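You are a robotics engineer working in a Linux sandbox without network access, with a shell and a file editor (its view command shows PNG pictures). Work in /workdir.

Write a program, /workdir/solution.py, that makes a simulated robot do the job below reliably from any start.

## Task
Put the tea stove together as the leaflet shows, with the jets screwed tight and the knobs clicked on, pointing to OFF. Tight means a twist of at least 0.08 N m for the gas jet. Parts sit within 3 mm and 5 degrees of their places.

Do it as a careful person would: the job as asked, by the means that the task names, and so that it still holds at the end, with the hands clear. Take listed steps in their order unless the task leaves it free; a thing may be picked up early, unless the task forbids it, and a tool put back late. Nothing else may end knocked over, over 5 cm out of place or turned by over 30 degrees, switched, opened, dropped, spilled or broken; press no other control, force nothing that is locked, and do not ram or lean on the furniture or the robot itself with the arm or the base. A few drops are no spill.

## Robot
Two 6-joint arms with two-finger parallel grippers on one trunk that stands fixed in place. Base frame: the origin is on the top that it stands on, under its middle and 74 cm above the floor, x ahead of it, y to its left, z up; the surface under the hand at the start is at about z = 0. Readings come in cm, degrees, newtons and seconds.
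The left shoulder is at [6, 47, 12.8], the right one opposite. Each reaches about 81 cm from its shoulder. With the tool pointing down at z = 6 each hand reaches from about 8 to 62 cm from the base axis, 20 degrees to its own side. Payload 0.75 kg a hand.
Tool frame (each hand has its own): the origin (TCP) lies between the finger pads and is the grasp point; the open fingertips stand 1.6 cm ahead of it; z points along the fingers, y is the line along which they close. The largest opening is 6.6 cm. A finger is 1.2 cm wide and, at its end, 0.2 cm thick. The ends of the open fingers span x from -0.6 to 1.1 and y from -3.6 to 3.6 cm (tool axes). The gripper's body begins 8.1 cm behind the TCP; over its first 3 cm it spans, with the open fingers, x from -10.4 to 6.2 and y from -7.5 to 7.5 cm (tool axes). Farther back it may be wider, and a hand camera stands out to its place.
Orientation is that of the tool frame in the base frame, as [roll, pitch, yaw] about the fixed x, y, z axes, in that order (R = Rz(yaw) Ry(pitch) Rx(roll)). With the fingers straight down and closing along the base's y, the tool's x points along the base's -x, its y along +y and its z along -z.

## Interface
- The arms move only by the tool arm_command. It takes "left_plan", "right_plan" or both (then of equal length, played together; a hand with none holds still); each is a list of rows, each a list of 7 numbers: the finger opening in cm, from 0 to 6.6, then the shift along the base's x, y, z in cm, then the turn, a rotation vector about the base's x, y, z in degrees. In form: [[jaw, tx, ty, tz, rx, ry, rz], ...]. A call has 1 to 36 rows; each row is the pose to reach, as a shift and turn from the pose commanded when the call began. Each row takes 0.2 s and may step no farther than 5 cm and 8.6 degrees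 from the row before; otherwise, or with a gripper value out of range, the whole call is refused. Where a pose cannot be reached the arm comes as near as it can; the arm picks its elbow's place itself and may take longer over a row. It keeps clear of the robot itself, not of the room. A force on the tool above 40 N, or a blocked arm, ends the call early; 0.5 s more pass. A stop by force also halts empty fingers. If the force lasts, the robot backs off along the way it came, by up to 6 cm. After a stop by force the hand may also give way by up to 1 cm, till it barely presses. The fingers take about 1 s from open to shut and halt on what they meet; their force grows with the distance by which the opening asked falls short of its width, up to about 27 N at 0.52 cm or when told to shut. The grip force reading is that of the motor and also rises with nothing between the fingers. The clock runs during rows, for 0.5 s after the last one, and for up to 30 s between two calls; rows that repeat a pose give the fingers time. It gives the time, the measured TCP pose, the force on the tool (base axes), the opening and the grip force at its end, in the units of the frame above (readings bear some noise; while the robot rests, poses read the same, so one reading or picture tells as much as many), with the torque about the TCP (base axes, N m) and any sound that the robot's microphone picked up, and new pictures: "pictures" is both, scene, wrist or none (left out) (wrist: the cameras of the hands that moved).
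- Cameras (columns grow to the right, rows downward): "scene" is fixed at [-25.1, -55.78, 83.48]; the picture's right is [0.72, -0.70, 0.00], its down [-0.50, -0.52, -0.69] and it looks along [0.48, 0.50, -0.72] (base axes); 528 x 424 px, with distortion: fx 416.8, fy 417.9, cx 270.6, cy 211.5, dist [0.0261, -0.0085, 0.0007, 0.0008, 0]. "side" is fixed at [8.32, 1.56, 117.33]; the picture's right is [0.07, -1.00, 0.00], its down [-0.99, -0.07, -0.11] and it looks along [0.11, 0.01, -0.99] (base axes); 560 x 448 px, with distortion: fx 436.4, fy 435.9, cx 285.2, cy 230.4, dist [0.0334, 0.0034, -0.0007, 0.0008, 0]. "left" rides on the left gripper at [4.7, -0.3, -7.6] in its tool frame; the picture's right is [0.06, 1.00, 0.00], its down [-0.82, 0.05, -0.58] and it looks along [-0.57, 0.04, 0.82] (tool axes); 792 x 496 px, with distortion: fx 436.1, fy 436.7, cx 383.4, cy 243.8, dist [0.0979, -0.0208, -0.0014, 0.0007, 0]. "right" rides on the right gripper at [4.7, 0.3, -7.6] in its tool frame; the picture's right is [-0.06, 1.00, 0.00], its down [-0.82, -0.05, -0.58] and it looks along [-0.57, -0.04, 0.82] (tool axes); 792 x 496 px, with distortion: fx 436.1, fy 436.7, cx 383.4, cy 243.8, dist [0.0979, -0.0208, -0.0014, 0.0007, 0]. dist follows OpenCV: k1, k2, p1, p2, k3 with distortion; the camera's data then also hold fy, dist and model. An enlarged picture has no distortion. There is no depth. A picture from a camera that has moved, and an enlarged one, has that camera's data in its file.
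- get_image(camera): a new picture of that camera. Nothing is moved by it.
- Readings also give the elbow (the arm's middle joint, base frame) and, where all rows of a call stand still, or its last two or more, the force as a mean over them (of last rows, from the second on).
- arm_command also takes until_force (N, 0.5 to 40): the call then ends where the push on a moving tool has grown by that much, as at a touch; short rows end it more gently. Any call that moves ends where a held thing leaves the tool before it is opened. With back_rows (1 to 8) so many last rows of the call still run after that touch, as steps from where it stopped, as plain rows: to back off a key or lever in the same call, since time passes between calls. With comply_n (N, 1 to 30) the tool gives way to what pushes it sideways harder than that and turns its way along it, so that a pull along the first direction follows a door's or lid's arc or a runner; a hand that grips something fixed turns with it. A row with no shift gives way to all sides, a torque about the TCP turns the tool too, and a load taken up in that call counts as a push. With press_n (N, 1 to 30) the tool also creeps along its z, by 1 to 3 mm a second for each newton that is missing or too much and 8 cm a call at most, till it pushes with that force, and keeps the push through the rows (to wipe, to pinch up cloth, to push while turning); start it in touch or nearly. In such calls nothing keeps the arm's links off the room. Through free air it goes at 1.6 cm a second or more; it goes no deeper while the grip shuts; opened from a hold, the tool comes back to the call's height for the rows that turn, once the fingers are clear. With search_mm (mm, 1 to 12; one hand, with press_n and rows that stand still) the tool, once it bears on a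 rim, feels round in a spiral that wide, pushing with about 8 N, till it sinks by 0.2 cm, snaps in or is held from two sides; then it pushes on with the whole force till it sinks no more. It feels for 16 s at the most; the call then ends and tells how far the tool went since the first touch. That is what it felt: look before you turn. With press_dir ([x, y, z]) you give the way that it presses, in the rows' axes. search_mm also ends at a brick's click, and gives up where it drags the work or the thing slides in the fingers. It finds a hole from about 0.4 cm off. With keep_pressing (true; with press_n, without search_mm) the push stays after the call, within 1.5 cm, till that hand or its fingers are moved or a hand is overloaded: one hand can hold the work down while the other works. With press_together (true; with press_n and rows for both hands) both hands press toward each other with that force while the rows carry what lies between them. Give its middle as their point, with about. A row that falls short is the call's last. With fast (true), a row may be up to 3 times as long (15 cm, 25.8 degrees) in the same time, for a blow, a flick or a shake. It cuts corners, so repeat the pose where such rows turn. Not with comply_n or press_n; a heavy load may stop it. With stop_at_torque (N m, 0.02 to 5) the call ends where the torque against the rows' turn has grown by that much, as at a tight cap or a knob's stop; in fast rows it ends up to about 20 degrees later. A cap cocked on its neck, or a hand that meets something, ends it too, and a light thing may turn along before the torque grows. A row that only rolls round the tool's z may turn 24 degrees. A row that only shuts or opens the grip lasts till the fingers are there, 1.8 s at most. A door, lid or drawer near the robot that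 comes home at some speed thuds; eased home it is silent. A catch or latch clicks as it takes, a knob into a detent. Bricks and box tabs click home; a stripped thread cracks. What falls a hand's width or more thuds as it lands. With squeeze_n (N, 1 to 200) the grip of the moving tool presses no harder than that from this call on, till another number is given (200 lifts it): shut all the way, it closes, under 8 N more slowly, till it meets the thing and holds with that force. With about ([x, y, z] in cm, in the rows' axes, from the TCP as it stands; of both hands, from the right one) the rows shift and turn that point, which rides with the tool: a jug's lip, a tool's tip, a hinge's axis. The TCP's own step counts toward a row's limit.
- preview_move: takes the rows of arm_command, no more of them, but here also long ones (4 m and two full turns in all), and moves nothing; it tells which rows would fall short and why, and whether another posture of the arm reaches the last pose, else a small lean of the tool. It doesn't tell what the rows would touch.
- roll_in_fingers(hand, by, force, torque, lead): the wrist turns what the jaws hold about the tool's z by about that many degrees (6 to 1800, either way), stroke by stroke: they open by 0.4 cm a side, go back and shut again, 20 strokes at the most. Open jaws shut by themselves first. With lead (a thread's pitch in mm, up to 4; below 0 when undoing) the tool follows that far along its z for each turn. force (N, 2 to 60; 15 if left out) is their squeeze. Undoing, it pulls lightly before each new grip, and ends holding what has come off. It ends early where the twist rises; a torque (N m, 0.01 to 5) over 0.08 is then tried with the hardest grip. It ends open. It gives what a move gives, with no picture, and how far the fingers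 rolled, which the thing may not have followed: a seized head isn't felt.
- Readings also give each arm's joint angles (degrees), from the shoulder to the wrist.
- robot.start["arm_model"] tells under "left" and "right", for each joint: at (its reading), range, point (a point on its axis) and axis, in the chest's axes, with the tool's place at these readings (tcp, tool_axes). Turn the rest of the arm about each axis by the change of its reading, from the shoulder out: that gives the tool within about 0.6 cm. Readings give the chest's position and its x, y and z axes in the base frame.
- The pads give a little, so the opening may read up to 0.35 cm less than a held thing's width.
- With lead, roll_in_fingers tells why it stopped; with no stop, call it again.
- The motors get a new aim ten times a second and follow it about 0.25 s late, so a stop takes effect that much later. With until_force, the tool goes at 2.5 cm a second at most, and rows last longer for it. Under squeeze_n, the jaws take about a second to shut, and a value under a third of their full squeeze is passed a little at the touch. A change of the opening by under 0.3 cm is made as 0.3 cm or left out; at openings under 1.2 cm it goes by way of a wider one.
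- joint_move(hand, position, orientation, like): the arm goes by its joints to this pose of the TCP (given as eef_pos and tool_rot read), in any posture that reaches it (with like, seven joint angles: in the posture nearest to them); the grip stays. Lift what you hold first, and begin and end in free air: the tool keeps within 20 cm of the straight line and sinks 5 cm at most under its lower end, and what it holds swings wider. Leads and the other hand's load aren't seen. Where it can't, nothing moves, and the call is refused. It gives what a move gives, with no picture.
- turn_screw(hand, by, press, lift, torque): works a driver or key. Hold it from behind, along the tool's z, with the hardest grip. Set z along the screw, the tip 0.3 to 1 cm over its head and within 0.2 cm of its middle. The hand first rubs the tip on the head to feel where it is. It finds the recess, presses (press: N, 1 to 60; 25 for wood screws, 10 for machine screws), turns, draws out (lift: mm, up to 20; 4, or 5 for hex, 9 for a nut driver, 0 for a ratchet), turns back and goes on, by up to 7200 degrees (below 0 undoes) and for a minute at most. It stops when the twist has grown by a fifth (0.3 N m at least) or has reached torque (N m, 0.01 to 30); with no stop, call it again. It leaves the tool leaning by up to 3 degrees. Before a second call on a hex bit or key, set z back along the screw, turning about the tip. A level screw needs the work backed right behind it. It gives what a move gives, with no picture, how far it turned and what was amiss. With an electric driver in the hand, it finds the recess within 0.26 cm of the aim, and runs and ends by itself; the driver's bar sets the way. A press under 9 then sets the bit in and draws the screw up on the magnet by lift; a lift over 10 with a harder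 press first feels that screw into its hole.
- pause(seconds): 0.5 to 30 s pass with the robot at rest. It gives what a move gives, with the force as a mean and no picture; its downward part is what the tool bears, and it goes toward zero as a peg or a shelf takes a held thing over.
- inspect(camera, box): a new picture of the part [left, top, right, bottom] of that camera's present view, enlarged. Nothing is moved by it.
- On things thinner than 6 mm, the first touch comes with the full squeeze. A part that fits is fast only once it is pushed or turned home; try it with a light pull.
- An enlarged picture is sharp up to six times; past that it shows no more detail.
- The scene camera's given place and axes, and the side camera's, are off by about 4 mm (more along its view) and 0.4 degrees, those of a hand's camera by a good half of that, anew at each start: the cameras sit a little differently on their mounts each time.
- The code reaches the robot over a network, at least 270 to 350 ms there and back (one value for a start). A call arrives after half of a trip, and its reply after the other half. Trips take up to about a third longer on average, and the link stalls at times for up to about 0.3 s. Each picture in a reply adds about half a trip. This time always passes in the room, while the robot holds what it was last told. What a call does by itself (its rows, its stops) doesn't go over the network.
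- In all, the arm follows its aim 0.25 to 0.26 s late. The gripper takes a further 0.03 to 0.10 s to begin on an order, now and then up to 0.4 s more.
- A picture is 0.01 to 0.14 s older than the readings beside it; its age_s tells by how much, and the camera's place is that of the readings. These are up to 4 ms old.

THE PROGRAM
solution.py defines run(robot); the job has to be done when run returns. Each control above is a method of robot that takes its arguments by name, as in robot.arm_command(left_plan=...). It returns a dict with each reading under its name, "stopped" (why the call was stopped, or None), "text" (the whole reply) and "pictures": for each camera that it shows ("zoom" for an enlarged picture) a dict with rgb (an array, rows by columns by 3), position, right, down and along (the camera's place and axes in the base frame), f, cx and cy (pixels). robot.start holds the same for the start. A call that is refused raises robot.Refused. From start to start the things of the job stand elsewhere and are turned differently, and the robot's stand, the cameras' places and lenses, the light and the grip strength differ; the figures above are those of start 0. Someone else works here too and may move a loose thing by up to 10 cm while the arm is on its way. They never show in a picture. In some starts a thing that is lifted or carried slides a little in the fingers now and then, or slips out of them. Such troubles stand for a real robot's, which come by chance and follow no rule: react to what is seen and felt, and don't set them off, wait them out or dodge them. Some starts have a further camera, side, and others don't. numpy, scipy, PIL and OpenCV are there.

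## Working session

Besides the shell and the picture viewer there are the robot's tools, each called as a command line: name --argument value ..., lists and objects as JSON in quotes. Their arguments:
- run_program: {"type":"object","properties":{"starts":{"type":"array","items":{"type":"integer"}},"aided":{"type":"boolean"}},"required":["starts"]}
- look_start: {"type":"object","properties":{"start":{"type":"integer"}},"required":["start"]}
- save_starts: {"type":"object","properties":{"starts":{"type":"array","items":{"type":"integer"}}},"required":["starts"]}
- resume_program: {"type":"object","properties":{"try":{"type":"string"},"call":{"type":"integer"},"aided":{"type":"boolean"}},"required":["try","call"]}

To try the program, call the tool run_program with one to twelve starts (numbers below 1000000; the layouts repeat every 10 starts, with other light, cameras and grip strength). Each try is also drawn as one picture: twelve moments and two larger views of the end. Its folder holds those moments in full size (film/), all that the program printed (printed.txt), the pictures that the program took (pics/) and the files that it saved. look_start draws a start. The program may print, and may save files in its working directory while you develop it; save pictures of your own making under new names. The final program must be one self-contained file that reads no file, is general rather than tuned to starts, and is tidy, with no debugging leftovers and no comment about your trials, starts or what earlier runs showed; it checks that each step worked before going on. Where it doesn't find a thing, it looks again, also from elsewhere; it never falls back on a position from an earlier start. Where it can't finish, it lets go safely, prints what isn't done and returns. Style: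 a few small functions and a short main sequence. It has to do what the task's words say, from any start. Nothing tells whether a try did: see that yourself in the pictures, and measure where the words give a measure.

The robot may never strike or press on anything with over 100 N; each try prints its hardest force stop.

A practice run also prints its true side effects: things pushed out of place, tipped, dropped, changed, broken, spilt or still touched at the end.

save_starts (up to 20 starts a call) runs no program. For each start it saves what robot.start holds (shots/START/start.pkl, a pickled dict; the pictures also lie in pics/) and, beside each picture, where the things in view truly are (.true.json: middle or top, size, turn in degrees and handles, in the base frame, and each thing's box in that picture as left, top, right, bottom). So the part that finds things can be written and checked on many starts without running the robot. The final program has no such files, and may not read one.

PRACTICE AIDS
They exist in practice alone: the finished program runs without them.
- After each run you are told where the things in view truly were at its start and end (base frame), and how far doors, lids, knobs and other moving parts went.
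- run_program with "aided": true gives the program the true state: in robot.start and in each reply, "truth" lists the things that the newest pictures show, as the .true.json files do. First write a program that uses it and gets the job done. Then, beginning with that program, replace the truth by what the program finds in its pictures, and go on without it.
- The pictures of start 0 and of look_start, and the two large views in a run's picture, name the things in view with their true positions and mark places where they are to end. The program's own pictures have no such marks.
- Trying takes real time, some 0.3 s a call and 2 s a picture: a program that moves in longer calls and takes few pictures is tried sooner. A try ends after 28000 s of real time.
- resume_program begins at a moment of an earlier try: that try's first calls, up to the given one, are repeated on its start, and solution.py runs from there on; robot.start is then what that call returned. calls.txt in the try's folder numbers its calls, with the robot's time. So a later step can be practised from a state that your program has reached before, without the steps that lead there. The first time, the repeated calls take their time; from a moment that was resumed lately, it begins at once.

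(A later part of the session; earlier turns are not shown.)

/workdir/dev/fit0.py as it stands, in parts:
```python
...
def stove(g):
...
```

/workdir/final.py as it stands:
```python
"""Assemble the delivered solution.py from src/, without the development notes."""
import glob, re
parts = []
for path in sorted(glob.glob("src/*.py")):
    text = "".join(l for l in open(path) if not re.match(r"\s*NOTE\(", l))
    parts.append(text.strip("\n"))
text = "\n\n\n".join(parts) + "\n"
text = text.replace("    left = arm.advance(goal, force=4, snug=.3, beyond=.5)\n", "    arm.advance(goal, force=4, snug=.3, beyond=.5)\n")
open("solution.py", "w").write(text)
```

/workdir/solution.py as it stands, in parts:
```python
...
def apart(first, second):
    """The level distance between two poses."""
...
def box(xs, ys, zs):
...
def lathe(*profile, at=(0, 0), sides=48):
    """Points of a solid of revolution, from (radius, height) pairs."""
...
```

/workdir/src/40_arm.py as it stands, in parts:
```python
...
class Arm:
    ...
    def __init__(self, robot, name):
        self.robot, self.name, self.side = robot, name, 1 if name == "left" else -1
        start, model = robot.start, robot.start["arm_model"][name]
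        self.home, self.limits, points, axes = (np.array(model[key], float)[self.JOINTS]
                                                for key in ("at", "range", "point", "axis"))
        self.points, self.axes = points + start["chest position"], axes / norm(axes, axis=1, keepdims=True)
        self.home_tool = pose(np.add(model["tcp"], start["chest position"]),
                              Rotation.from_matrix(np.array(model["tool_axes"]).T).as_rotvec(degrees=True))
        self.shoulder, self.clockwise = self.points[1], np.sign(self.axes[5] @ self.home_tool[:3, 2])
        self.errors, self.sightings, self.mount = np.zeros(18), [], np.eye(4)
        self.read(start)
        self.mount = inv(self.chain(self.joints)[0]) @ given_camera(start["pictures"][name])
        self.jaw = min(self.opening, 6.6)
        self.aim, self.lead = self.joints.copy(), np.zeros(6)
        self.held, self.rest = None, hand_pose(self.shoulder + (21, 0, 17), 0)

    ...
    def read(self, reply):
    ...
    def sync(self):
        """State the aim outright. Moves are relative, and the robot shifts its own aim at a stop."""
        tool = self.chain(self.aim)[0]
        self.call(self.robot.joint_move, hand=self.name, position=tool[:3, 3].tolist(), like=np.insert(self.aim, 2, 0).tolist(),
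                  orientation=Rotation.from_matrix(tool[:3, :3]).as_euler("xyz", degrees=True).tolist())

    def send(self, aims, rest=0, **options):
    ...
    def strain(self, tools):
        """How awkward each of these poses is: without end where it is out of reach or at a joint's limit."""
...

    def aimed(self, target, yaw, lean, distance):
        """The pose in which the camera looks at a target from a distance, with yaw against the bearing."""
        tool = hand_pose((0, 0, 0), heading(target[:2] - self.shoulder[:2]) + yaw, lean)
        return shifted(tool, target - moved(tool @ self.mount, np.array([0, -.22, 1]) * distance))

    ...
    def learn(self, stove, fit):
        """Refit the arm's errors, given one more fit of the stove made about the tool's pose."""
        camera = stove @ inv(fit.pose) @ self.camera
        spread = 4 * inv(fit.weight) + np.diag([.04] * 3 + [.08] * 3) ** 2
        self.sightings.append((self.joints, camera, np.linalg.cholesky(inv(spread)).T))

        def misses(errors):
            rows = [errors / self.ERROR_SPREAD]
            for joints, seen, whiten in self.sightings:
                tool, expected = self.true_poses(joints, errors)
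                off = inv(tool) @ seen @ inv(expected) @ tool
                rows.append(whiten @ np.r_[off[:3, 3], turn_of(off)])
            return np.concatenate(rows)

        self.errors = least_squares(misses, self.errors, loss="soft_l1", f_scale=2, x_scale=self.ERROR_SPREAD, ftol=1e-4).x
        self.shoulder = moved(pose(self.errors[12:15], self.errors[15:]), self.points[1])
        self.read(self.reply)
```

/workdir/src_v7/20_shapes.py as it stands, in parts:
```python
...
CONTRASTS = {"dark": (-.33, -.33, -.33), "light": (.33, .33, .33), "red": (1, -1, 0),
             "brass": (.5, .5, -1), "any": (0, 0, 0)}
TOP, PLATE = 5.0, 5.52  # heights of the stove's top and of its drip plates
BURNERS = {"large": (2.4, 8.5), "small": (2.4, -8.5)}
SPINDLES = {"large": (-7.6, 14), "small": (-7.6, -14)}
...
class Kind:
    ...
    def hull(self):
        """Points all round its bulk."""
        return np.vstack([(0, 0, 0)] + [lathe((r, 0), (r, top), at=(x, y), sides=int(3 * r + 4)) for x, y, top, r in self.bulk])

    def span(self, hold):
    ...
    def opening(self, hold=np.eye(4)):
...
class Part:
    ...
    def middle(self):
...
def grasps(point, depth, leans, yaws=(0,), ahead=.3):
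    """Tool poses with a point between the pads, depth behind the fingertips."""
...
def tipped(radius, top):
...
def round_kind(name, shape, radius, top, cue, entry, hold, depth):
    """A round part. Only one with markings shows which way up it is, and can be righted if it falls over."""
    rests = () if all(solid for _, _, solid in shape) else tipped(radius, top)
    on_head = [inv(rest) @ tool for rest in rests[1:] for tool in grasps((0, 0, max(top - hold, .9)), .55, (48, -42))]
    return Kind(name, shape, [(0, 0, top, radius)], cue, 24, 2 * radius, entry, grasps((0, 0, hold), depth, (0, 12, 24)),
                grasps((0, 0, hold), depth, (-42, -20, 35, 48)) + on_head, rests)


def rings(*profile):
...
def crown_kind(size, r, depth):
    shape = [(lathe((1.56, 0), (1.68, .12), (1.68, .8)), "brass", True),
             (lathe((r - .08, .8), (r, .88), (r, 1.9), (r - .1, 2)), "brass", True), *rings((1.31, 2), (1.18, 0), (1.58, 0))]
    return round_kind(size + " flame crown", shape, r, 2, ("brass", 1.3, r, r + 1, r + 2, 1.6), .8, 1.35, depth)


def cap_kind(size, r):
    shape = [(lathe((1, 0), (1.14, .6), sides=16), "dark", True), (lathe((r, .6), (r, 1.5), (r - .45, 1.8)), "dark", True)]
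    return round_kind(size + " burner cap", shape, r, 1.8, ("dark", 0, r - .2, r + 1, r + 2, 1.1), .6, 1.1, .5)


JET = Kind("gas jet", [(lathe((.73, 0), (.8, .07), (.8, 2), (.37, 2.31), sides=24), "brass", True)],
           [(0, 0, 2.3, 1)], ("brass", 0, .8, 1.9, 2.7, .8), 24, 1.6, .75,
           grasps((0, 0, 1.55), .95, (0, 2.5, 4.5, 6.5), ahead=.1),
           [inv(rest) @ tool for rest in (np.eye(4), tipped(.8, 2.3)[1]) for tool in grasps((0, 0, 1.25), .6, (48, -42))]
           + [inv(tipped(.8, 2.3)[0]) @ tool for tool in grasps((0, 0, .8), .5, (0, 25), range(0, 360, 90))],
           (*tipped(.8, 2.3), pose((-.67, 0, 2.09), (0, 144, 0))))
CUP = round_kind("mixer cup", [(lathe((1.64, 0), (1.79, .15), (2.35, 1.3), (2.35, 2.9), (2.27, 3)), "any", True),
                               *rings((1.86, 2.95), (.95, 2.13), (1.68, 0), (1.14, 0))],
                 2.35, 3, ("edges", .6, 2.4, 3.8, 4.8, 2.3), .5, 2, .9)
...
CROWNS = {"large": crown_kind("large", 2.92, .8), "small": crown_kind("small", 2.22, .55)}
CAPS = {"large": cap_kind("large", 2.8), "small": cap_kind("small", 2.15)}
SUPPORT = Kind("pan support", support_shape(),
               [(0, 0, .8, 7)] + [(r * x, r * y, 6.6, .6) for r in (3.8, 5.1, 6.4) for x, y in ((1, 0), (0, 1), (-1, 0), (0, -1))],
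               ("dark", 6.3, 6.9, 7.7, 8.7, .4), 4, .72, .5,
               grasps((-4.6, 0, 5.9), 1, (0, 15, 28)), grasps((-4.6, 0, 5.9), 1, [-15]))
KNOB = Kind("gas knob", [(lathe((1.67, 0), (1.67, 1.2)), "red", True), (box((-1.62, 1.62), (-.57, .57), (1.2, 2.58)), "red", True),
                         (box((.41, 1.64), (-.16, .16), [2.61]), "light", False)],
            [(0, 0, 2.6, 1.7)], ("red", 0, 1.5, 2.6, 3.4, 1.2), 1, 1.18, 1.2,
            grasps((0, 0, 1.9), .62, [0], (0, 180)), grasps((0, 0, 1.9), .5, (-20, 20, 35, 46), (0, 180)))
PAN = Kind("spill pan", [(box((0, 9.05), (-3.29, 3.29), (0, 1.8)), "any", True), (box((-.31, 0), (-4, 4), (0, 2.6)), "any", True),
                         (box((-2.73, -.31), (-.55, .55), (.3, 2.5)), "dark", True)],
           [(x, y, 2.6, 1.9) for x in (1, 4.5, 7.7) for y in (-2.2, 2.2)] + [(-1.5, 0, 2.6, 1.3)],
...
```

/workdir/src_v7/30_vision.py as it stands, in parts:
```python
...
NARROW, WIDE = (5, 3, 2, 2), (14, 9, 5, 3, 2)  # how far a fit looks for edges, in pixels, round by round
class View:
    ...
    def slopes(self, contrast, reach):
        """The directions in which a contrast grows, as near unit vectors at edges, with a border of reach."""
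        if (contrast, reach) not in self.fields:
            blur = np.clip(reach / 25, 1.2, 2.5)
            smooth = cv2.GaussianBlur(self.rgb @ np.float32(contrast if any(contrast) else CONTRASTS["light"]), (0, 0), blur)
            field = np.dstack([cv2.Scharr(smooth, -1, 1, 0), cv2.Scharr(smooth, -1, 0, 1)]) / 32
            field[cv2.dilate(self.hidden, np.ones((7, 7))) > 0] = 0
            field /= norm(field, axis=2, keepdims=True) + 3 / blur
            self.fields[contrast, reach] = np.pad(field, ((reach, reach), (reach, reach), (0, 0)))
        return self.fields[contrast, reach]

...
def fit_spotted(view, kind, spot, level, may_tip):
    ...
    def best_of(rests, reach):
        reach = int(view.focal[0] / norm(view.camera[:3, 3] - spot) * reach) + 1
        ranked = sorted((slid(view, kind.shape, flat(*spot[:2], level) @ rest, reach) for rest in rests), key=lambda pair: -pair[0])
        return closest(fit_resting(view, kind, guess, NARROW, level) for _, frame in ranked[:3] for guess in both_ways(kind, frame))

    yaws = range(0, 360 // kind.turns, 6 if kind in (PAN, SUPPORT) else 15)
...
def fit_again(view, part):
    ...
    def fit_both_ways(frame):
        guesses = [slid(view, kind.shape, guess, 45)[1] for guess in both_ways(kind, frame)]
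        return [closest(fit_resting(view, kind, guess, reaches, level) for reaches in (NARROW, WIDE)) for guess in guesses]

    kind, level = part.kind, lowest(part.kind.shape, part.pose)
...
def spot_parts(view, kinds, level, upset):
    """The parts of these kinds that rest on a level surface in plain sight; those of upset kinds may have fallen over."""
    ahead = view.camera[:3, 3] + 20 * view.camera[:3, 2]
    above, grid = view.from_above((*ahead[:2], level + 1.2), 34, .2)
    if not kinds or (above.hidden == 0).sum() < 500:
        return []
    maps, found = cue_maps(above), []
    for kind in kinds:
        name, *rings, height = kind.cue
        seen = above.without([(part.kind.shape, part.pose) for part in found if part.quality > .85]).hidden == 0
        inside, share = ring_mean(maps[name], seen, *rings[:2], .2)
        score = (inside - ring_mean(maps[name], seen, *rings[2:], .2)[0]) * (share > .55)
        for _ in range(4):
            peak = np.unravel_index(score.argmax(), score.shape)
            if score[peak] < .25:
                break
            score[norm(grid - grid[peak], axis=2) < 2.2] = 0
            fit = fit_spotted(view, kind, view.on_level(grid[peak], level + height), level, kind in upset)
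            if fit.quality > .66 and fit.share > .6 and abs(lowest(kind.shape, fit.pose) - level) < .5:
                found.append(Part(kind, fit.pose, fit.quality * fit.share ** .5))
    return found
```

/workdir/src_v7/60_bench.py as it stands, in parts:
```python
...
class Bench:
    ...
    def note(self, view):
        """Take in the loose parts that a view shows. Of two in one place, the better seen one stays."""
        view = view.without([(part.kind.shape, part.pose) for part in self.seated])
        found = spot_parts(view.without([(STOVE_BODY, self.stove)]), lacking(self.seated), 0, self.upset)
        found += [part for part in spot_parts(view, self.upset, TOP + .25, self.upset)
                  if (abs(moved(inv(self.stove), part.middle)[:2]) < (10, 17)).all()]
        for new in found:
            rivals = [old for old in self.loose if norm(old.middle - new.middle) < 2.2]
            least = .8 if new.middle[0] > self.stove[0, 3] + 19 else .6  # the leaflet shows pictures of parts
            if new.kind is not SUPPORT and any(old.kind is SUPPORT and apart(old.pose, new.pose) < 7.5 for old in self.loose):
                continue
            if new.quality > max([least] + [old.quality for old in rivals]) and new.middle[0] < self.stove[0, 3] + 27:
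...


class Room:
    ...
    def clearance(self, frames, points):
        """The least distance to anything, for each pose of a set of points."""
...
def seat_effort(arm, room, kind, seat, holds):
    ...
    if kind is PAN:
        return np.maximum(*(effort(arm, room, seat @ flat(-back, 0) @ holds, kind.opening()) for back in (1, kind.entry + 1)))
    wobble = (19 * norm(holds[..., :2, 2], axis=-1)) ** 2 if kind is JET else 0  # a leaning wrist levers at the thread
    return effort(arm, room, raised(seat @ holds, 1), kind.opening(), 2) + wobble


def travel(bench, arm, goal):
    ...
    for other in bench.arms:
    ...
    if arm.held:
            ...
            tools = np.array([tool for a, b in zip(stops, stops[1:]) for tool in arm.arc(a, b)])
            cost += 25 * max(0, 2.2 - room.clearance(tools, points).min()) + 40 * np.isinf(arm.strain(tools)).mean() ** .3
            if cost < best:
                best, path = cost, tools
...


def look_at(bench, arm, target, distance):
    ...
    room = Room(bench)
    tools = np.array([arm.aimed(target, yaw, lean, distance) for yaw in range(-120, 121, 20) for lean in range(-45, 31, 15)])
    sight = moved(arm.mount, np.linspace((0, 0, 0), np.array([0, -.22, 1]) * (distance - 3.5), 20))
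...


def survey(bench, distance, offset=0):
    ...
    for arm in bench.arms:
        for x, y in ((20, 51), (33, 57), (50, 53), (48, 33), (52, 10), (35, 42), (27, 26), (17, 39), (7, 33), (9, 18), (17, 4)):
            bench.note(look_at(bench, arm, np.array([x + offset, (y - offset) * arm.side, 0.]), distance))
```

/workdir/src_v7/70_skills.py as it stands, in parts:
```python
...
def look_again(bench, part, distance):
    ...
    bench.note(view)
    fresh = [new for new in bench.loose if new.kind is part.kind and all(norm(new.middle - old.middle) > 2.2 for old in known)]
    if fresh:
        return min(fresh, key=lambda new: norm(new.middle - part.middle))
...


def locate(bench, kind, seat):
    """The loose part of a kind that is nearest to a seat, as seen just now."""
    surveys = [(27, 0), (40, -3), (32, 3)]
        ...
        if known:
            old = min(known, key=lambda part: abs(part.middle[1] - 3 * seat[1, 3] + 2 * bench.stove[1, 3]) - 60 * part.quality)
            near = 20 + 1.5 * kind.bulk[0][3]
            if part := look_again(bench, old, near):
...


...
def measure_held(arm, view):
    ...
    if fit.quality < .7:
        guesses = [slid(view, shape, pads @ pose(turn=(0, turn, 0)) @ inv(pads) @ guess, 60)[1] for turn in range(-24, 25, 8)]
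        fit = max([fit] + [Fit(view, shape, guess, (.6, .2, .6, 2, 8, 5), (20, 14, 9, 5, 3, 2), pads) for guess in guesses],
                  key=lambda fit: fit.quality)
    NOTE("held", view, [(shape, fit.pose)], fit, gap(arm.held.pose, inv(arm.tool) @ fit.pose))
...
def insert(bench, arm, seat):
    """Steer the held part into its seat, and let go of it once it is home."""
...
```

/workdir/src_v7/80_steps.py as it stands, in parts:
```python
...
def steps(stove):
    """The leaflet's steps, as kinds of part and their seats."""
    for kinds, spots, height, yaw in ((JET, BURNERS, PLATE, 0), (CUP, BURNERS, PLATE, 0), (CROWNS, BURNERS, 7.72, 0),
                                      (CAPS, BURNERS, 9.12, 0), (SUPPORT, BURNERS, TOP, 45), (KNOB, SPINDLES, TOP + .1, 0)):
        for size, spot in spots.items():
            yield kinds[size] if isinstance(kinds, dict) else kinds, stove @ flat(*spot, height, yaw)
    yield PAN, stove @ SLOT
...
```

```bash
cd /workdir && cp solution.py /tmp/before.py && python3 - <<'EOF'
def sub(path, old, new):
    t=open(path).read(); assert t.count(old)==1,(path,old,t.count(old)); open(path,'w').write(t.replace(old,new))
S='src/20_shapes.py'
sub(S,'''np.vstack([(0, 0, 0)] + [lathe((r, 0), (r, top), at=(x, y), sides=int(3 * r + 4)) for x, y, top, r in self.bulk])''',
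'''np.vstack([(0, 0, 0)] + [lathe((r, 0), (r, top), at=(x, y), sides=int(3 * r + 4))
                                        for x, y, top, r in self.bulk])''')
sub(S,'''cue, 24, 2 * radius, entry, grasps((0, 0, hold), depth, (0, 12, 24)),
''','''cue, 24, 2 * radius, entry,
                grasps((0, 0, hold), depth, (0, 12, 24)),
''')
sub(S,'''(r - .1, 2)), "brass", True), *rings(''','''(r - .1, 2)), "brass", True),
             *rings(''')
sub(S,'''sides=16), "dark", True), (lathe((r, .6)''','''sides=16), "dark", True),
             (lathe((r, .6)''')
sub(S,'''for rest in (np.eye(4), tipped(.8, 2.3)[1]) for tool in''','''for rest in (np.eye(4), tipped(.8, 2.3)[1])
            for tool in''')
sub(S,'''for r in (3.8, 5.1, 6.4) for x, y in''','''for r in (3.8, 5.1, 6.4)
                                  for x, y in''')
sub(S,'''(1.67, 1.2)), "red", True), (box(''','''(1.67, 1.2)), "red", True),
                         (box(''')
sub(S,'''(0, 1.8)), "any", True), (box(''','''(0, 1.8)), "any", True),
                         (box(''')
V='src/30_vision.py'
sub(V,'''            smooth = cv2.GaussianBlur(self.rgb @ np.float32(contrast if any(contrast) else CONTRASTS["light"]), (0, 0), blur)
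''','''            shade = self.rgb @ np.float32(contrast if any(contrast) else CONTRASTS["light"])
            smooth = cv2.GaussianBlur(shade, (0, 0), blur)
''')
sub(V,'''for rest in rests), key=lambda pair: -pair[0])''','''for rest in rests),
                        key=lambda pair: -pair[0])''')
sub(V,'''NARROW, level) for _, frame in ranked[:3]''','''NARROW, level)
                       for _, frame in ranked[:3]''')
sub(V,'''for reaches in (NARROW, WIDE)) for guess in guesses]''','''for reaches in (NARROW, WIDE))
                for guess in guesses]''')
sub(V,'''The parts of these kinds that rest on a level surface in plain sight; those of upset kinds may have fallen over.''',
 '''The parts of these kinds in plain sight on a level surface; those of upset kinds may have fallen over.''')
A='src/40_arm.py'
sub(A,'''position=tool[:3, 3].tolist(), like=np.insert(self.aim, 2, 0).tolist(),
''','''position=tool[:3, 3].tolist(),
                  like=np.insert(self.aim, 2, 0).tolist(),
''')
sub(A,'''f_scale=2, x_scale=self.ERROR_SPREAD, ftol=1e-4).x''','''f_scale=2,
                                    x_scale=self.ERROR_SPREAD, ftol=1e-4).x''')
B='src/60_bench.py'
sub(B,'''any(old.kind is SUPPORT and apart(old.pose, new.pose) < 7.5 for old in self.loose):''','''any(old.kind is SUPPORT and apart(old.pose, new.pose) < 7.5
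                                               for old in self.loose):''')
sub(B,'''@ holds, kind.opening()) for back in (1, kind.entry + 1)))''','''@ holds, kind.opening())
                            for back in (1, kind.entry + 1)))''')
sub(B,'''            cost += 25 * max(0, 2.2 - room.clearance(tools, points).min()) + 40 * np.isinf(arm.strain(tools)).mean() ** .3
''','''            cost += (25 * max(0, 2.2 - room.clearance(tools, points).min())
                     + 40 * np.isinf(arm.strain(tools)).mean() ** .3)
''')
sub(B,'''lean, distance) for yaw in range(-120, 121, 20) for lean''','''lean, distance)
                      for yaw in range(-120, 121, 20) for lean''')
sub(B,'''(52, 10), (35, 42), (27, 26)''','''(52, 10), (35, 42),
                     (27, 26)''')
K='src/70_skills.py'
sub(K,'''for new in bench.loose if new.kind is part.kind and all(''','''for new in bench.loose
             if new.kind is part.kind and all(''')
sub(K,'''            old = min(known, key=lambda part: abs(part.middle[1] - 3 * seat[1, 3] + 2 * bench.stove[1, 3]) - 60 * part.quality)
''','''            side = 3 * seat[1, 3] - 2 * bench.stove[1, 3]
            old = min(known, key=lambda part: abs(part.middle[1] - side) - 60 * part.quality)
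''')
sub(K,'''"""The loose part of a kind that is nearest to a seat, as seen just now."""''','''"""A loose part of a kind, as seen just now; of two, the one on the seat's side of the table."""''')
sub(K,'''@ guess, 60)[1] for turn in range(-24, 25, 8)]''','''@ guess, 60)[1]
                   for turn in range(-24, 25, 8)]''')
sub(K,'''(20, 14, 9, 5, 3, 2), pads) for guess in guesses],
                  key=lambda fit: fit.quality)''','''(20, 14, 9, 5, 3, 2), pads)
                           for guess in guesses], key=lambda fit: fit.quality)''')
P='src/80_steps.py'
sub(P,'''    for kinds, spots, height, yaw in ((JET, BURNERS, PLATE, 0), (CUP, BURNERS, PLATE, 0), (CROWNS, BURNERS, 7.72, 0),
                                      (CAPS, BURNERS, 9.12, 0), (SUPPORT, BURNERS, TOP, 45), (KNOB, SPINDLES, TOP + .1, 0)):
''','''    for kinds, spots, height, yaw in ((JET, BURNERS, PLATE, 0), (CUP, BURNERS, PLATE, 0),
                                      (CROWNS, BURNERS, 7.72, 0), (CAPS, BURNERS, 9.12, 0),
                                      (SUPPORT, BURNERS, TOP, 45), (KNOB, SPINDLES, TOP + .1, 0)):
''')
EOF
python3 final.py && python3 -m py_compile solution.py; awk 'length>120{print FNR": "length": "$0}' solution.py
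python3 - <<'EOF'
import ast, difflib, re
a=ast.unparse(ast.parse(open('/tmp/before.py').read())).split('\n'); b=ast.unparse(ast.parse(open('/workdir/solution.py').read())).split('\n')
for l in difflib.unified_diff(a,b,n=0,lineterm=''): print(l[:200])
src=open('/workdir/solution.py').read(); tree=ast.parse(src)
names=[n.name for n in ast.walk(tree) if isinstance(n,(ast.FunctionDef,ast.ClassDef))]+[t.id for n in ast.walk(tree) if isinstance(n,ast.Name) and isinstance(n.ctx,ast.Store) for t in [n]]+[n.attr for n in ast.walk(tree) if isinstance(n,ast.Attribute) and isinstance(n.ctx,ast.Store)]
for n in sorted(set(names)):
    if len(re.findall(r'\b'+n+r'\b',src))<2: print('unused',n)
for f in ast.walk(tree):
    if isinstance(f,ast.FunctionDef):
        st={n.id for n in ast.walk(f) if isinstance(n,ast.Name) and isinstance(n.ctx,ast.Store)}|{a.arg for a in f.args.args}
        ld={n.id for n in ast.walk(f) if isinstance(n,ast.Name) and isinstance(n.ctx,ast.Load)}
        if st-ld-{'_','self'}: print(f.name, st-ld-{'_','self'})
EOF
```

```text
--- 
+++ 
@@ -301 +301,2 @@
-            smooth = cv2.GaussianBlur(self.rgb @ np.float32(contrast if any(contrast) else CONTRASTS['light']), (0, 0), blur)
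+            shade = self.rgb @ np.float32(contrast if any(contrast) else CONTRASTS['light'])
+            smooth = cv2.GaussianBlur(shade, (0, 0), blur)
@@ -476 +477 @@
-    """The parts of these kinds that rest on a level surface in plain sight; those of upset kinds may have fallen over."""
+    """The parts of these kinds in plain sight on a level surface; those of upset kinds may have fallen over."""
@@ -950 +951 @@
-    """The loose part of a kind that is nearest to a seat, as seen just now."""
+    """A loose part of a kind, as seen just now; of two, the one on the seat's side of the table."""
@@ -955 +956,2 @@
-            old = min(known, key=lambda part: abs(part.middle[1] - 3 * seat[1, 3] + 2 * bench.stove[1, 3]) - 60 * part.quality)
+            side = 3 * seat[1, 3] - 2 * bench.stove[1, 3]
+            old = min(known, key=lambda part: abs(part.middle[1] - side) - 60 * part.quality)
unused limits
unused run
```

```bash
cd /workdir && grep -n "limits" dev/*.py | grep -v "^dev/lib.py" | head -3; python3 - <<'EOF'
def sub(path, old, new):
    t=open(path).read(); assert t.count(old)==1,(path,old,t.count(old)); open(path,'w').write(t.replace(old,new))
sub('src/40_arm.py','''        self.home, self.limits, points, axes = (np.array(model[key], float)[self.JOINTS]
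                                                for key in ("at", "range", "point", "axis"))
''','''        self.home, points, axes = (np.array(model[key], float)[self.JOINTS] for key in ("at", "point", "axis"))
''')
EOF
python3 final.py && python3 -m py_compile solution.py && python3 -c "import solution; print('ok')" && grep -c NOTE solution.py; grep -n "open(\|pickle\|truth" solution.py; cp solution.py solution_final_v1.py; cp -r src src_v8
```

```text
dev/q1.py:12:def limits(cols,margin=.2):
dev/q1.py:19:print(limits([(3,11.5),(17,7)]).reshape(5,-1))
dev/q1.py:22:    e=limits([(3,11.5),(17,7),(h,r)]); print(h,r,e.min(),e.mean().round(1),e.max())
ok
0
```

run_program --starts '[80,81,82,83,84,85,86,87,88,89]' --aided false

```text
start 80: the program ran to its end; ended at 1985 s after 1185 calls; force stops 0; side effects: none; picture: runs/055_start80/film.png
truly, at the start (base frame, cm): pan support middle [35.1, 32.7, 3.3], turned -142.0 degrees; mixer cup middle [9.7, 23.4, 1.5], turned 100.0 degrees; large flame crown middle [6.3, -32.3, 1.0], turned 170.0 degrees; large burner cap middle [22.5, 50.7, 0.9], turned 11.0 degrees; pan support middle [47.0, -26.6, 3.3], turned 16.0 degrees; mixer cup middle [26.1, -33.1, 1.5], turned 5.0 degrees; small flame crown middle [8.3, 12.4, 1.0], turned -176.0 degrees; small burner cap middle [24.5, -24.2, 0.9], turned -174.0 degrees; spill pan middle [14.3, -3.7, 1.3], turned -106.0 degrees; gas jet middle [15.0, 6.9, 0.8], turned 169.0 degrees; gas knob middle [28.8, 19.2, 1.3], turned 160.0 degrees; gas jet middle [33.1, -32.5, 0.8], turned -31.0 degrees; gas knob middle [10.7, -15.4, 1.3], turned -150.0 degrees; leaflet middle [66.8, 9.5, 13.3], turned -82.0 degrees
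truly, at the end (base frame, cm): pan support middle [37.0, 8.5, 8.3], turned -179.0 degrees; mixer cup middle [36.9, 8.5, 7.0], turned 140.0 degrees; large flame crown middle [37.0, 8.5, 8.7], turned 50.0 degrees; large burner cap middle [36.9, 8.5, 9.9], turned 177.0 degrees; pan support middle [37.0, -8.4, 8.3], turned 0.0 degrees; mixer cup middle [36.9, -8.5, 7.0], turned 9.0 degrees; small flame crown middle [37.0, -8.5, 8.7], turned 155.0 degrees; small burner cap middle [37.0, -8.5, 9.9], turned -169.0 degrees; spill pan middle [27.7, 0.0, 1.6], turned -90.0 degrees; gas jet middle [36.9, 8.5, 6.7], turned 45.0 degrees; gas knob middle [26.9, 14.0, 6.4], turned -90.0 degrees; gas jet middle [36.9, -8.5, 6.7], turned 9.0 degrees; gas knob middle [26.9, -14.0, 6.4], turned -90.0 degrees
Trying again, as the small flame crown is not where it was.
The stove is put together.

start 81: the program ran to its end; ended at 1895 s after 1206 calls; force stops 0; side effects: none; picture: runs/055_start81/film.png
truly, at the start (base frame, cm): pan support middle [49.2, 31.7, 3.3], turned 128.0 degrees; mixer cup middle [20.2, 30.1, 1.5], turned 53.0 degrees; large flame crown middle [16.6, -31.2, 1.0], turned 156.0 degrees; large burner cap middle [53.6, 46.7, 0.9], turned -110.0 degrees; pan support middle [36.7, -29.4, 3.3], turned 100.0 degrees; mixer cup middle [34.6, -46.8, 1.5], turned -84.0 degrees; small flame crown middle [42.9, 52.3, 1.0], turned 62.0 degrees; small burner cap middle [20.3, -44.0, 0.9], turned 3.0 degrees; spill pan middle [19.0, -0.4, 1.3], turned -79.0 degrees; gas jet middle [23.7, 13.5, 0.8], turned -168.0 degrees; gas knob middle [33.2, 30.1, 1.3], turned -54.0 degrees; gas jet middle [54.4, -15.6, 0.8], turned -73.0 degrees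; gas knob middle [19.7, -14.6, 1.3], turned -42.0 degrees
truly, at the end (base frame, cm): pan support middle [41.9, 13.4, 8.3], turned 90.0 degrees; mixer cup middle [41.9, 13.6, 7.0], turned 67.0 degrees; large flame crown middle [42.0, 13.6, 8.7], turned -161.0 degrees; large burner cap middle [41.9, 13.6, 9.9], turned -172.0 degrees; pan support middle [41.9, -3.5, 8.3], turned 90.0 degrees; mixer cup middle [41.9, -3.5, 7.0], turned -47.0 degrees; small flame crown middle [41.9, -3.5, 8.7], turned -5.0 degrees; small burner cap middle [41.9, -3.6, 9.9], turned -27.0 degrees; spill pan middle [32.7, 5.0, 1.6], turned -90.0 degrees; gas jet middle [41.9, 13.5, 6.7], turned -144.0 degrees; gas knob middle [31.9, 19.0, 6.4], turned -90.0 degrees; gas jet middle [41.9, -3.5, 6.7], turned -4.0 degrees; gas knob middle [31.9, -9.0, 6.4], turned -89.0 degrees
The stove is put together.

start 82: the program ran to its end; ended at 2242 s after 1264 calls; force stops 0; side effects: none; picture: runs/055_start82/film.png
truly, at the start (base frame, cm): pan support middle [45.1, 21.3, 3.3], turned 126.0 degrees; mixer cup middle [21.1, 17.9, 1.5], turned -56.0 degrees; large flame crown middle [31.5, -50.8, 1.0], turned -22.0 degrees; large burner cap middle [43.3, 41.5, 0.9], turned -96.0 degrees; pan support middle [49.0, -37.7, 3.3], turned -50.0 degrees; mixer cup middle [42.0, -55.6, 1.5], turned 39.0 degrees; small flame crown middle [33.4, 38.4, 1.0], turned -17.0 degrees; small burner cap middle [32.1, -29.4, 0.9], turned 55.0 degrees; spill pan middle [18.5, -25.2, 1.3], turned 41.0 degrees; gas jet middle [25.1, 7.0, 0.8], turned 106.0 degrees; gas knob middle [26.8, -6.0, 1.3], turned -132.0 degrees; gas jet middle [16.2, -3.9, 0.8], turned 16.0 degrees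; gas knob middle [24.1, -13.9, 1.3], turned 66.0 degrees
truly, at the end (base frame, cm): pan support middle [42.0, 3.5, 8.3], turned 90.0 degrees; mixer cup middle [41.9, 3.5, 7.0], turned -42.0 degrees; large flame crown middle [41.9, 3.5, 8.7], turned 38.0 degrees; large burner cap middle [41.8, 3.6, 9.9], turned -126.0 degrees; pan support middle [42.0, -13.5, 8.3], turned 0.0 degrees; mixer cup middle [42.0, -13.5, 7.0], turned 96.0 degrees; small flame crown middle [41.9, -13.5, 8.7], turned -82.0 degrees; small burner cap middle [42.0, -13.5, 9.9], turned 87.0 degrees; spill pan middle [32.7, -5.0, 1.6], turned -90.0 degrees; gas jet middle [41.9, 3.5, 6.7], turned -146.0 degrees; gas knob middle [31.9, -19.0, 6.4], turned -90.0 degrees; gas jet middle [41.9, -13.5, 6.7], turned 38.0 degrees; gas knob middle [31.9, 9.0, 6.4], turned -92.0 degrees
The stove is put together.

start 83: the program ran to its end; ended at 2015 s after 1157 calls; force stops 0; side effects: none; picture: runs/055_start83/film.png
truly, at the start (base frame, cm): pan support middle [45.4, 23.5, 3.3], turned 144.0 degrees; mixer cup middle [34.3, 39.3, 1.5], turned -64.0 degrees; large flame crown middle [17.4, -29.8, 1.0], turned 76.0 degrees; large burner cap middle [23.6, 6.2, 0.9], turned 91.0 degrees; pan support middle [52.8, -35.9, 3.3], turned -175.0 degrees; mixer cup middle [32.8, -31.8, 1.5], turned -91.0 degrees; small flame crown middle [21.5, 31.3, 1.0], turned 81.0 degrees; small burner cap middle [24.0, -46.1, 0.9], turned -157.0 degrees; spill pan middle [17.2, -9.6, 1.3], turned 93.0 degrees; gas jet middle [19.4, 18.0, 0.8], turned 147.0 degrees; gas knob middle [59.6, 2.8, 1.3], turned 53.0 degrees; gas jet middle [27.1, -14.2, 0.8], turned 94.0 degrees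; gas knob middle [20.2, -19.8, 1.3], turned 19.0 degrees; leaflet middle [74.8, -14.0, 13.3], turned -85.0 degrees
truly, at the end (base frame, cm): pan support middle [41.9, 3.5, 8.3], turned 90.0 degrees; mixer cup middle [41.9, 3.4, 7.0], turned -105.0 degrees; large flame crown middle [42.0, 3.5, 8.7], turned -45.0 degrees; large burner cap middle [41.9, 3.5, 9.9], turned 75.0 degrees; pan support middle [41.9, -13.5, 8.3], turned -180.0 degrees; mixer cup middle [41.9, -13.5, 7.0], turned -81.0 degrees; small flame crown middle [41.9, -13.5, 8.7], turned -5.0 degrees; small burner cap middle [41.9, -13.6, 9.9], turned -71.0 degrees; spill pan middle [32.7, -5.1, 1.6], turned -90.0 degrees; gas jet middle [41.9, 3.5, 6.7], turned -76.0 degrees; gas knob middle [31.9, 9.0, 6.4], turned -91.0 degrees; gas jet middle [41.9, -13.5, 6.7], turned 139.0 degrees; gas knob middle [31.9, -19.0, 6.4], turned -91.0 degrees
Trying again, as the gas jet is not where it was.
Trying again, as the right arm stopped: stopped in row 8 (right hand): the held thing left the tool; the commanded pose is now the measured one.
The stove is put together.

start 84: the program ran to its end; ended at 2249 s after 1288 calls; force stops 1, the hardest at 50 N; side effects: none; picture: runs/055_start84/film.png
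truly, at the start (base frame, cm): pan support middle [40.1, 27.5, 3.3], turned -163.0 degrees; mixer cup middle [12.6, 19.4, 1.5], turned -110.0 degrees; large flame crown middle [18.6, -31.0, 1.0], turned 174.0 degrees; large burner cap middle [42.0, 43.6, 0.9], turned -11.0 degrees; pan support middle [41.2, -28.8, 3.3], turned -82.0 degrees; mixer cup middle [38.4, -46.5, 1.5], turned 124.0 degrees; small flame crown middle [29.0, 50.7, 1.0], turned -166.0 degrees; small burner cap middle [20.0, -16.8, 0.9], turned 31.0 degrees; spill pan middle [15.7, 1.0, 1.3], turned -171.0 degrees; gas jet middle [17.3, 13.2, 0.8], turned 3.0 degrees; gas knob middle [8.7, -14.8, 1.3], turned 177.0 degrees; gas jet middle [26.9, -34.3, 0.8], turned -91.0 degrees; gas knob middle [12.7, -22.8, 1.3], turned -39.0 degrees
truly, at the end (base frame, cm): pan support middle [37.0, -8.6, 8.3], turned -180.0 degrees; mixer cup middle [36.9, 8.5, 7.0], turned -120.0 degrees; large flame crown middle [36.9, 8.5, 8.7], turned 54.0 degrees; large burner cap middle [36.9, 8.5, 9.9], turned -67.0 degrees; pan support middle [36.8, 8.5, 8.3], turned -90.0 degrees; mixer cup middle [36.9, -8.5, 7.0], turned 158.0 degrees; small flame crown middle [36.9, -8.6, 8.7], turned 40.0 degrees; small burner cap middle [36.8, -8.6, 9.9], turned 77.0 degrees; spill pan middle [27.7, -0.1, 1.6], turned -90.0 degrees; gas jet middle [36.9, 8.5, 6.7], turned -33.0 degrees; gas knob middle [26.9, 14.0, 6.4], turned -90.0 degrees; gas jet middle [36.9, -8.5, 6.7], turned -39.0 degrees; gas knob middle [26.9, -14.0, 6.4], turned -90.0 degrees
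Trying again, as the gas jet is not where it was.
Trying again, as the gas jet is not where it was.
Trying again, as the left arm stopped: stopped in row 3 (left hand): the force on the tool passed its limit at 50 N (the readings are from after the stop); the commanded pose is now the measured one.
Trying again, as the mixer cup is not where it was.
The stove is put together.

start 85: the program ran to its end; ended at 1923 s after 1177 calls; force stops 0; side effects: none; picture: runs/055_start85/film.png
truly, at the start (base frame, cm): pan support middle [52.3, 23.4, 3.3], turned 178.0 degrees; mixer cup middle [39.5, 17.8, 1.5], turned 23.0 degrees; large flame crown middle [8.6, -31.7, 1.0], turned -132.0 degrees; large burner cap middle [20.4, 13.1, 0.9], turned -160.0 degrees; pan support middle [46.5, -39.6, 3.3], turned 143.0 degrees; mixer cup middle [33.5, -54.9, 1.5], turned 110.0 degrees; small flame crown middle [31.0, 30.1, 1.0], turned 108.0 degrees; small burner cap middle [22.8, -35.6, 0.9], turned 102.0 degrees; spill pan middle [10.0, -14.3, 1.3], turned 23.0 degrees; gas jet middle [22.5, 3.3, 0.8], turned -49.0 degrees; gas knob middle [24.9, -12.3, 1.3], turned -85.0 degrees; gas jet middle [28.3, -40.7, 0.8], turned -2.0 degrees; gas knob middle [31.6, -30.1, 1.3], turned 118.0 degrees; leaflet middle [70.0, -18.3, 13.3], turned -95.0 degrees
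truly, at the end (base frame, cm): pan support middle [42.0, -1.5, 8.3], turned -180.0 degrees; mixer cup middle [41.9, -1.5, 7.0], turned 17.0 degrees; large flame crown middle [41.9, -1.4, 8.7], turned -134.0 degrees; large burner cap middle [41.9, -1.4, 9.9], turned -160.0 degrees; pan support middle [41.9, -18.6, 8.3], turned 179.0 degrees; mixer cup middle [41.9, -18.5, 7.0], turned 170.0 degrees; small flame crown middle [41.9, -18.5, 8.7], turned 65.0 degrees; small burner cap middle [41.9, -18.5, 9.9], turned 102.0 degrees; spill pan middle [32.7, -9.9, 1.6], turned -90.0 degrees; gas jet middle [41.9, -1.5, 6.7], turned -54.0 degrees; gas knob middle [31.9, 4.0, 6.4], turned -91.0 degrees; gas jet middle [41.9, -18.5, 6.7], turned 84.0 degrees; gas knob middle [31.9, -24.0, 6.4], turned -90.0 degrees
The stove is put together.

start 86: the program ran to its end; ended at 1939 s after 1180 calls; force stops 0; side effects: none; picture: runs/055_start86/film.png
truly, at the start (base frame, cm): pan support middle [42.4, 42.5, 3.3], turned 100.0 degrees; mixer cup middle [17.1, 29.3, 1.5], turned 160.0 degrees; large flame crown middle [9.4, -29.4, 1.0], turned 59.0 degrees; large burner cap middle [20.6, 50.5, 0.9], turned -154.0 degrees; pan support middle [33.7, -17.2, 3.3], turned 22.0 degrees; mixer cup middle [10.5, -4.4, 1.5], turned 165.0 degrees; small flame crown middle [40.1, 58.7, 1.0], turned 92.0 degrees; small burner cap middle [44.8, -32.9, 0.9], turned 62.0 degrees; spill pan middle [17.6, 6.7, 1.3], turned 63.0 degrees; gas jet middle [42.5, 31.1, 0.8], turned 158.0 degrees; gas knob middle [48.3, 22.7, 1.3], turned 86.0 degrees; gas jet middle [21.6, -14.6, 0.8], turned -52.0 degrees; gas knob middle [38.7, -43.9, 1.3], turned 3.0 degrees
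truly, at the end (base frame, cm): pan support middle [36.9, 18.5, 8.3], turned 90.0 degrees; mixer cup middle [36.9, 18.5, 7.0], turned 137.0 degrees; large flame crown middle [36.9, 18.4, 8.7], turned 106.0 degrees; large burner cap middle [36.9, 18.4, 9.9], turned 45.0 degrees; pan support middle [36.8, 1.5, 8.3], turned 0.0 degrees; mixer cup middle [37.0, 1.5, 7.0], turned 121.0 degrees; small flame crown middle [36.9, 1.6, 8.7], turned 3.0 degrees; small burner cap middle [36.9, 1.5, 9.9], turned 122.0 degrees; spill pan middle [27.7, 9.9, 1.6], turned -90.0 degrees; gas jet middle [36.9, 18.5, 6.7], turned -102.0 degrees; gas knob middle [26.9, 24.0, 6.4], turned -90.0 degrees; gas jet middle [36.9, 1.5, 6.7], turned -141.0 degrees; gas knob middle [26.9, -4.0, 6.4], turned -90.0 degrees
The stove is put together.

start 87: the program ran to its end; ended at 1752 s after 1070 calls; force stops 0; side effects: none; picture: runs/055_start87/film.png
truly, at the start (base frame, cm): pan support middle [47.6, 25.6, 3.3], turned -11.0 degrees; mixer cup middle [26.2, 26.4, 1.5], turned -167.0 degrees; large flame crown middle [21.1, -57.0, 1.0], turned 108.0 degrees; large burner cap middle [32.3, 44.9, 0.9], turned 23.0 degrees; pan support middle [50.8, -39.6, 3.3], turned 56.0 degrees; mixer cup middle [13.7, -29.7, 1.5], turned 126.0 degrees; small flame crown middle [23.3, 34.8, 1.0], turned 72.0 degrees; small burner cap middle [34.3, -40.3, 0.9], turned 27.0 degrees; spill pan middle [20.4, -8.0, 1.3], turned -77.0 degrees; gas jet middle [25.6, 13.2, 0.8], turned -162.0 degrees; gas knob middle [22.8, 6.9, 1.3], turned -43.0 degrees; gas jet middle [16.2, 1.8, 0.8], turned 134.0 degrees; gas knob middle [23.1, -30.8, 1.3], turned 93.0 degrees
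truly, at the end (base frame, cm): pan support middle [41.9, 3.5, 8.3], turned 0.0 degrees; mixer cup middle [41.9, 3.5, 7.0], turned -166.0 degrees; large flame crown middle [41.9, 3.4, 8.7], turned -47.0 degrees; large burner cap middle [41.9, 3.4, 9.9], turned -25.0 degrees; pan support middle [42.0, -13.4, 8.3], turned 90.0 degrees; mixer cup middle [41.9, -13.5, 7.0], turned 135.0 degrees; small flame crown middle [42.0, -13.5, 8.7], turned -16.0 degrees; small burner cap middle [42.0, -13.5, 9.9], turned 29.0 degrees; spill pan middle [32.7, -5.1, 1.6], turned -90.0 degrees; gas jet middle [41.9, 3.5, 6.7], turned 18.0 degrees; gas knob middle [31.9, 9.0, 6.4], turned -90.0 degrees; gas jet middle [41.9, -13.5, 6.7], turned 120.0 degrees; gas knob middle [31.9, -19.0, 6.4], turned -90.0 degrees
The stove is put together.

start 88: the program ran to its end; ended at 1887 s after 1113 calls; force stops 0; side effects: none; picture: runs/055_start88/film.png
truly, at the start (base frame, cm): pan support middle [49.0, 35.8, 3.3], turned 17.0 degrees; mixer cup middle [26.9, 39.4, 1.5], turned 99.0 degrees; large flame crown middle [60.1, -32.9, 1.0], turned -90.0 degrees; large burner cap middle [15.1, 33.5, 0.9], turned 3.0 degrees; pan support middle [40.7, -22.8, 3.3], turned -90.0 degrees; mixer cup middle [18.1, 5.9, 1.5], turned -80.0 degrees; small flame crown middle [19.4, 19.2, 1.0], turned -106.0 degrees; small burner cap middle [42.7, -39.0, 0.9], turned 39.0 degrees; spill pan middle [26.1, -19.6, 1.3], turned 165.0 degrees; gas jet middle [36.7, 42.9, 0.8], turned -160.0 degrees; gas knob middle [24.5, 52.0, 1.3], turned 69.0 degrees; gas jet middle [36.1, -39.5, 0.8], turned -66.0 degrees; gas knob middle [25.9, -35.1, 1.3], turned 154.0 degrees
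truly, at the end (base frame, cm): pan support middle [42.0, 13.4, 8.3], turned 0.0 degrees; mixer cup middle [41.9, 13.5, 7.0], turned 78.0 degrees; large flame crown middle [41.9, 13.6, 8.7], turned 161.0 degrees; large burner cap middle [41.9, 13.6, 9.9], turned 151.0 degrees; pan support middle [41.9, -3.5, 8.3], turned -90.0 degrees; mixer cup middle [41.9, -3.5, 7.0], turned -103.0 degrees; small flame crown middle [41.9, -3.5, 8.7], turned -103.0 degrees; small burner cap middle [41.9, -3.5, 9.9], turned 58.0 degrees; spill pan middle [32.7, 4.9, 1.6], turned -90.0 degrees; gas jet middle [41.9, 13.5, 6.7], turned 27.0 degrees; gas knob middle [31.9, 19.0, 6.4], turned -92.0 degrees; gas jet middle [41.9, -3.5, 6.7], turned -30.0 degrees; gas knob middle [31.9, -9.0, 6.4], turned -90.0 degrees
The stove is put together.

start 89: the program ran to its end; ended at 1771 s after 1066 calls; force stops 0; side effects: none; picture: runs/055_start89/film.png
truly, at the start (base frame, cm): pan support middle [44.5, 30.7, 3.3], turned 18.0 degrees; mixer cup middle [29.1, 39.5, 1.5], turned -51.0 degrees; large flame crown middle [30.5, -54.3, 1.0], turned 144.0 degrees; large burner cap middle [40.3, 45.8, 0.9], turned -97.0 degrees; pan support middle [50.6, -35.4, 3.3], turned 155.0 degrees; mixer cup middle [53.0, -16.7, 1.5], turned -167.0 degrees; small flame crown middle [25.4, 1.9, 1.0], turned 1.0 degrees; small burner cap middle [31.5, -30.3, 0.9], turned -86.0 degrees; spill pan middle [18.7, -31.3, 1.3], turned 100.0 degrees; gas jet middle [25.2, -3.7, 0.8], turned 137.0 degrees; gas knob middle [16.5, 1.2, 1.3], turned -78.0 degrees; gas jet middle [34.2, -36.7, 0.8], turned 5.0 degrees; gas knob middle [21.3, -12.1, 1.3], turned -74.0 degrees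; leaflet middle [71.7, 7.3, 13.3], turned -97.0 degrees
truly, at the end (base frame, cm): pan support middle [41.9, 3.6, 8.3], turned 0.0 degrees; mixer cup middle [41.9, 3.5, 7.0], turned -74.0 degrees; large flame crown middle [41.8, 3.4, 8.7], turned -97.0 degrees; large burner cap middle [41.9, 3.5, 9.9], turned -125.0 degrees; pan support middle [41.9, -13.5, 8.3], turned 180.0 degrees; mixer cup middle [41.9, -13.5, 7.0], turned 56.0 degrees; small flame crown middle [41.9, -13.5, 8.7], turned 28.0 degrees; small burner cap middle [41.8, -13.5, 9.9], turned -81.0 degrees; spill pan middle [32.7, -4.9, 1.6], turned -90.0 degrees; gas jet middle [41.9, 3.5, 6.7], turned -94.0 degrees; gas knob middle [31.9, 9.0, 6.4], turned -90.0 degrees; gas jet middle [41.9, -13.5, 6.7], turned -37.0 degrees; gas knob middle [31.9, -19.0, 6.4], turned -90.0 degrees
The stove is put together.
```

```bash
cd /workdir && cmp solution.py solution_final_v1.py && echo same && ls runs/055_start84 && cat runs/055_start84/printed.txt && grep -n -i "limit\|left the tool" runs/055_start8*/calls.txt | cut -c1-260 | head -20; for s in 80 81 82 83 84 85 86 87 88 89; do echo "$s: $(wc -l < runs/055_start$s/calls.txt)"; done; sed -n 1,5p runs/055_start84/calls.txt | cut -c1-250
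```

```text
same
calls.txt
film
film.png
pics
printed.txt
solution.py
Trying again, as the gas jet is not where it was.
Trying again, as the gas jet is not where it was.
Trying again, as the left arm stopped: stopped in row 3 (left hand): the force on the tool passed its limit at 50 N (the readings are from after the stop); the commanded pose is now the measured one.
Trying again, as the mixer cup is not where it was.
The stove is put together.
80: 1185
81: 1206
82: 1264
83: 1157
84: 1288
85: 1177
86: 1180
87: 1070
88: 1113
89: 1066
1 0.9 s joint_move
2 2.2 s arm_command
3 4.4 s arm_command
4 5.5 s joint_move
5 6.9 s arm_command
```

View /workdir/runs/055_start84/film.png

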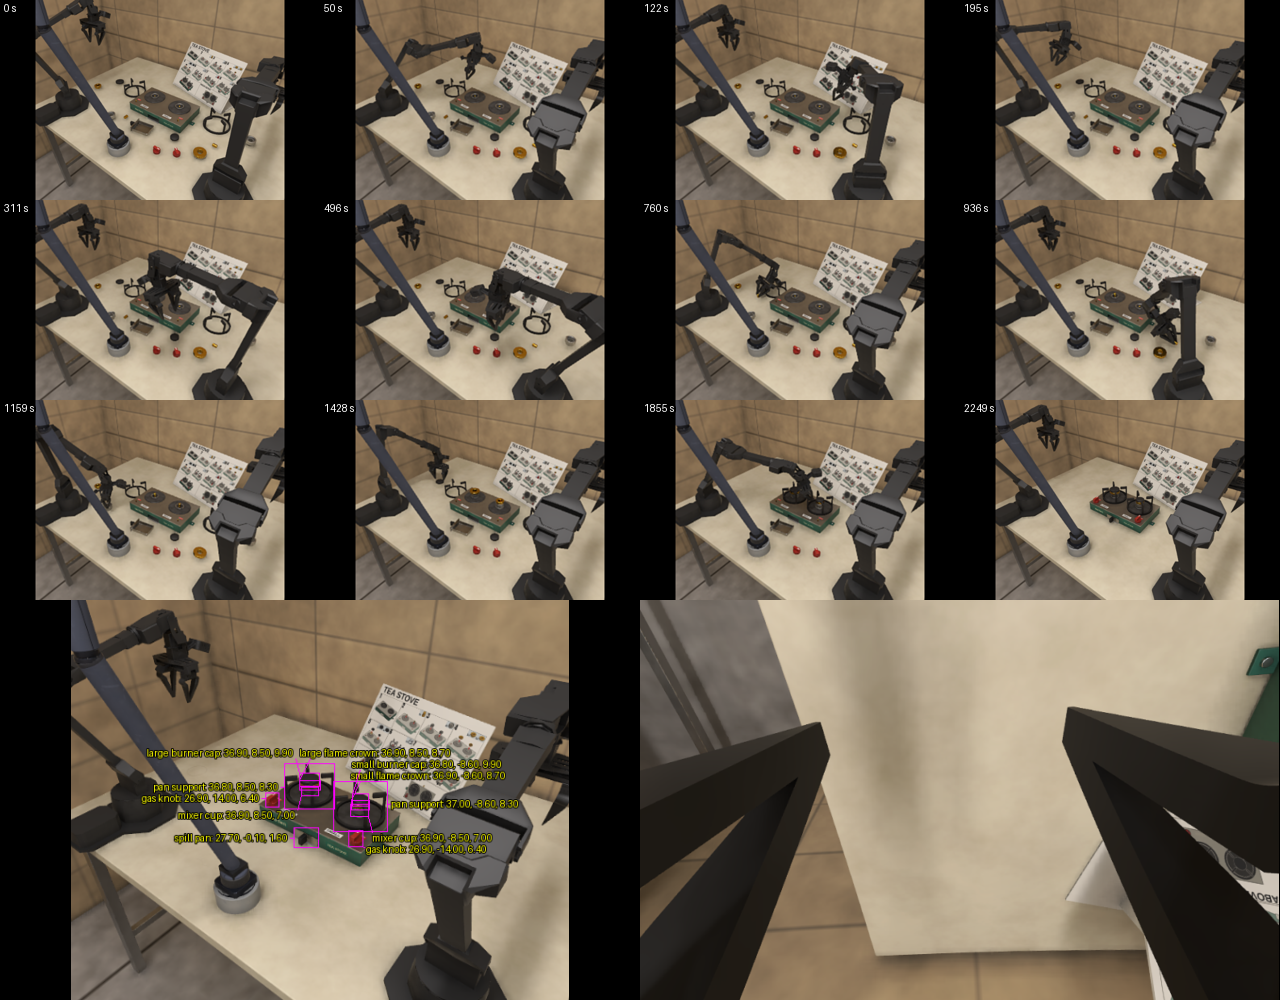

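```bash
cd /workdir && ls runs/055_start84/pics | head -8; ls runs/055_start84/pics | wc -l; awk '{ $1="";$2="";$3=""; print}' runs/055_start84/calls.txt | sort | uniq -c | sort -rn | head; cat runs/055_start84/pics/$(ls runs/055_start84/pics | grep json | sed -n 50p) | head -c 900; echo; cat mont.py
```

```text
000_left.json
000_left.png
000_right.json
000_right.png
000_scene.json
000_scene.png
000_side.json
000_side.png
340
   1084    arm_command
    202    joint_move
      2    get_image
{"position": [7.74, -17.69, 23.72], "right": [-0.9869, 0.1589, -0.0276], "down": [0.1406, 0.9313, 0.3361], "along": [0.0791, 0.3278, -0.9414], "f": 436.1, "cx": 383.4, "cy": 243.8, "fy": 436.7, "dist": [0.0979, -0.0208, -0.0014, 0.0007, 0], "model": "radial", "age_s": 0.126}
import sys,cv2,numpy as np
def mont(files,out,cols=3,w=None,label=True):
    ims=[]
    for f in files:
        im=cv2.imread(f) if isinstance(f,str) else f
        if w: im=cv2.resize(im,(w,int(im.shape[0]*w/im.shape[1])),interpolation=cv2.INTER_AREA)
        if label and isinstance(f,str): cv2.putText(im,f.split('/')[-1][:-4],(4,14),0,0.5,(0,255,255),1)
        ims.append(im)
    H=max(i.shape[0] for i in ims);W=max(i.shape[1] for i in ims)
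    rows=(len(ims)+cols-1)//cols
    o=np.zeros((rows*H,cols*W,3),np.uint8)
    for k,i in enumerate(ims):
        o[k//cols*H:k//cols*H+i.shape[0],k%cols*W:k%cols*W+i.shape[1]]=i
    cv2.imwrite(out,o)
if __name__=='__main__':
    mont(sys.argv[4:],sys.argv[1],int(sys.argv[2]),int(sys.argv[3]) or None)
```

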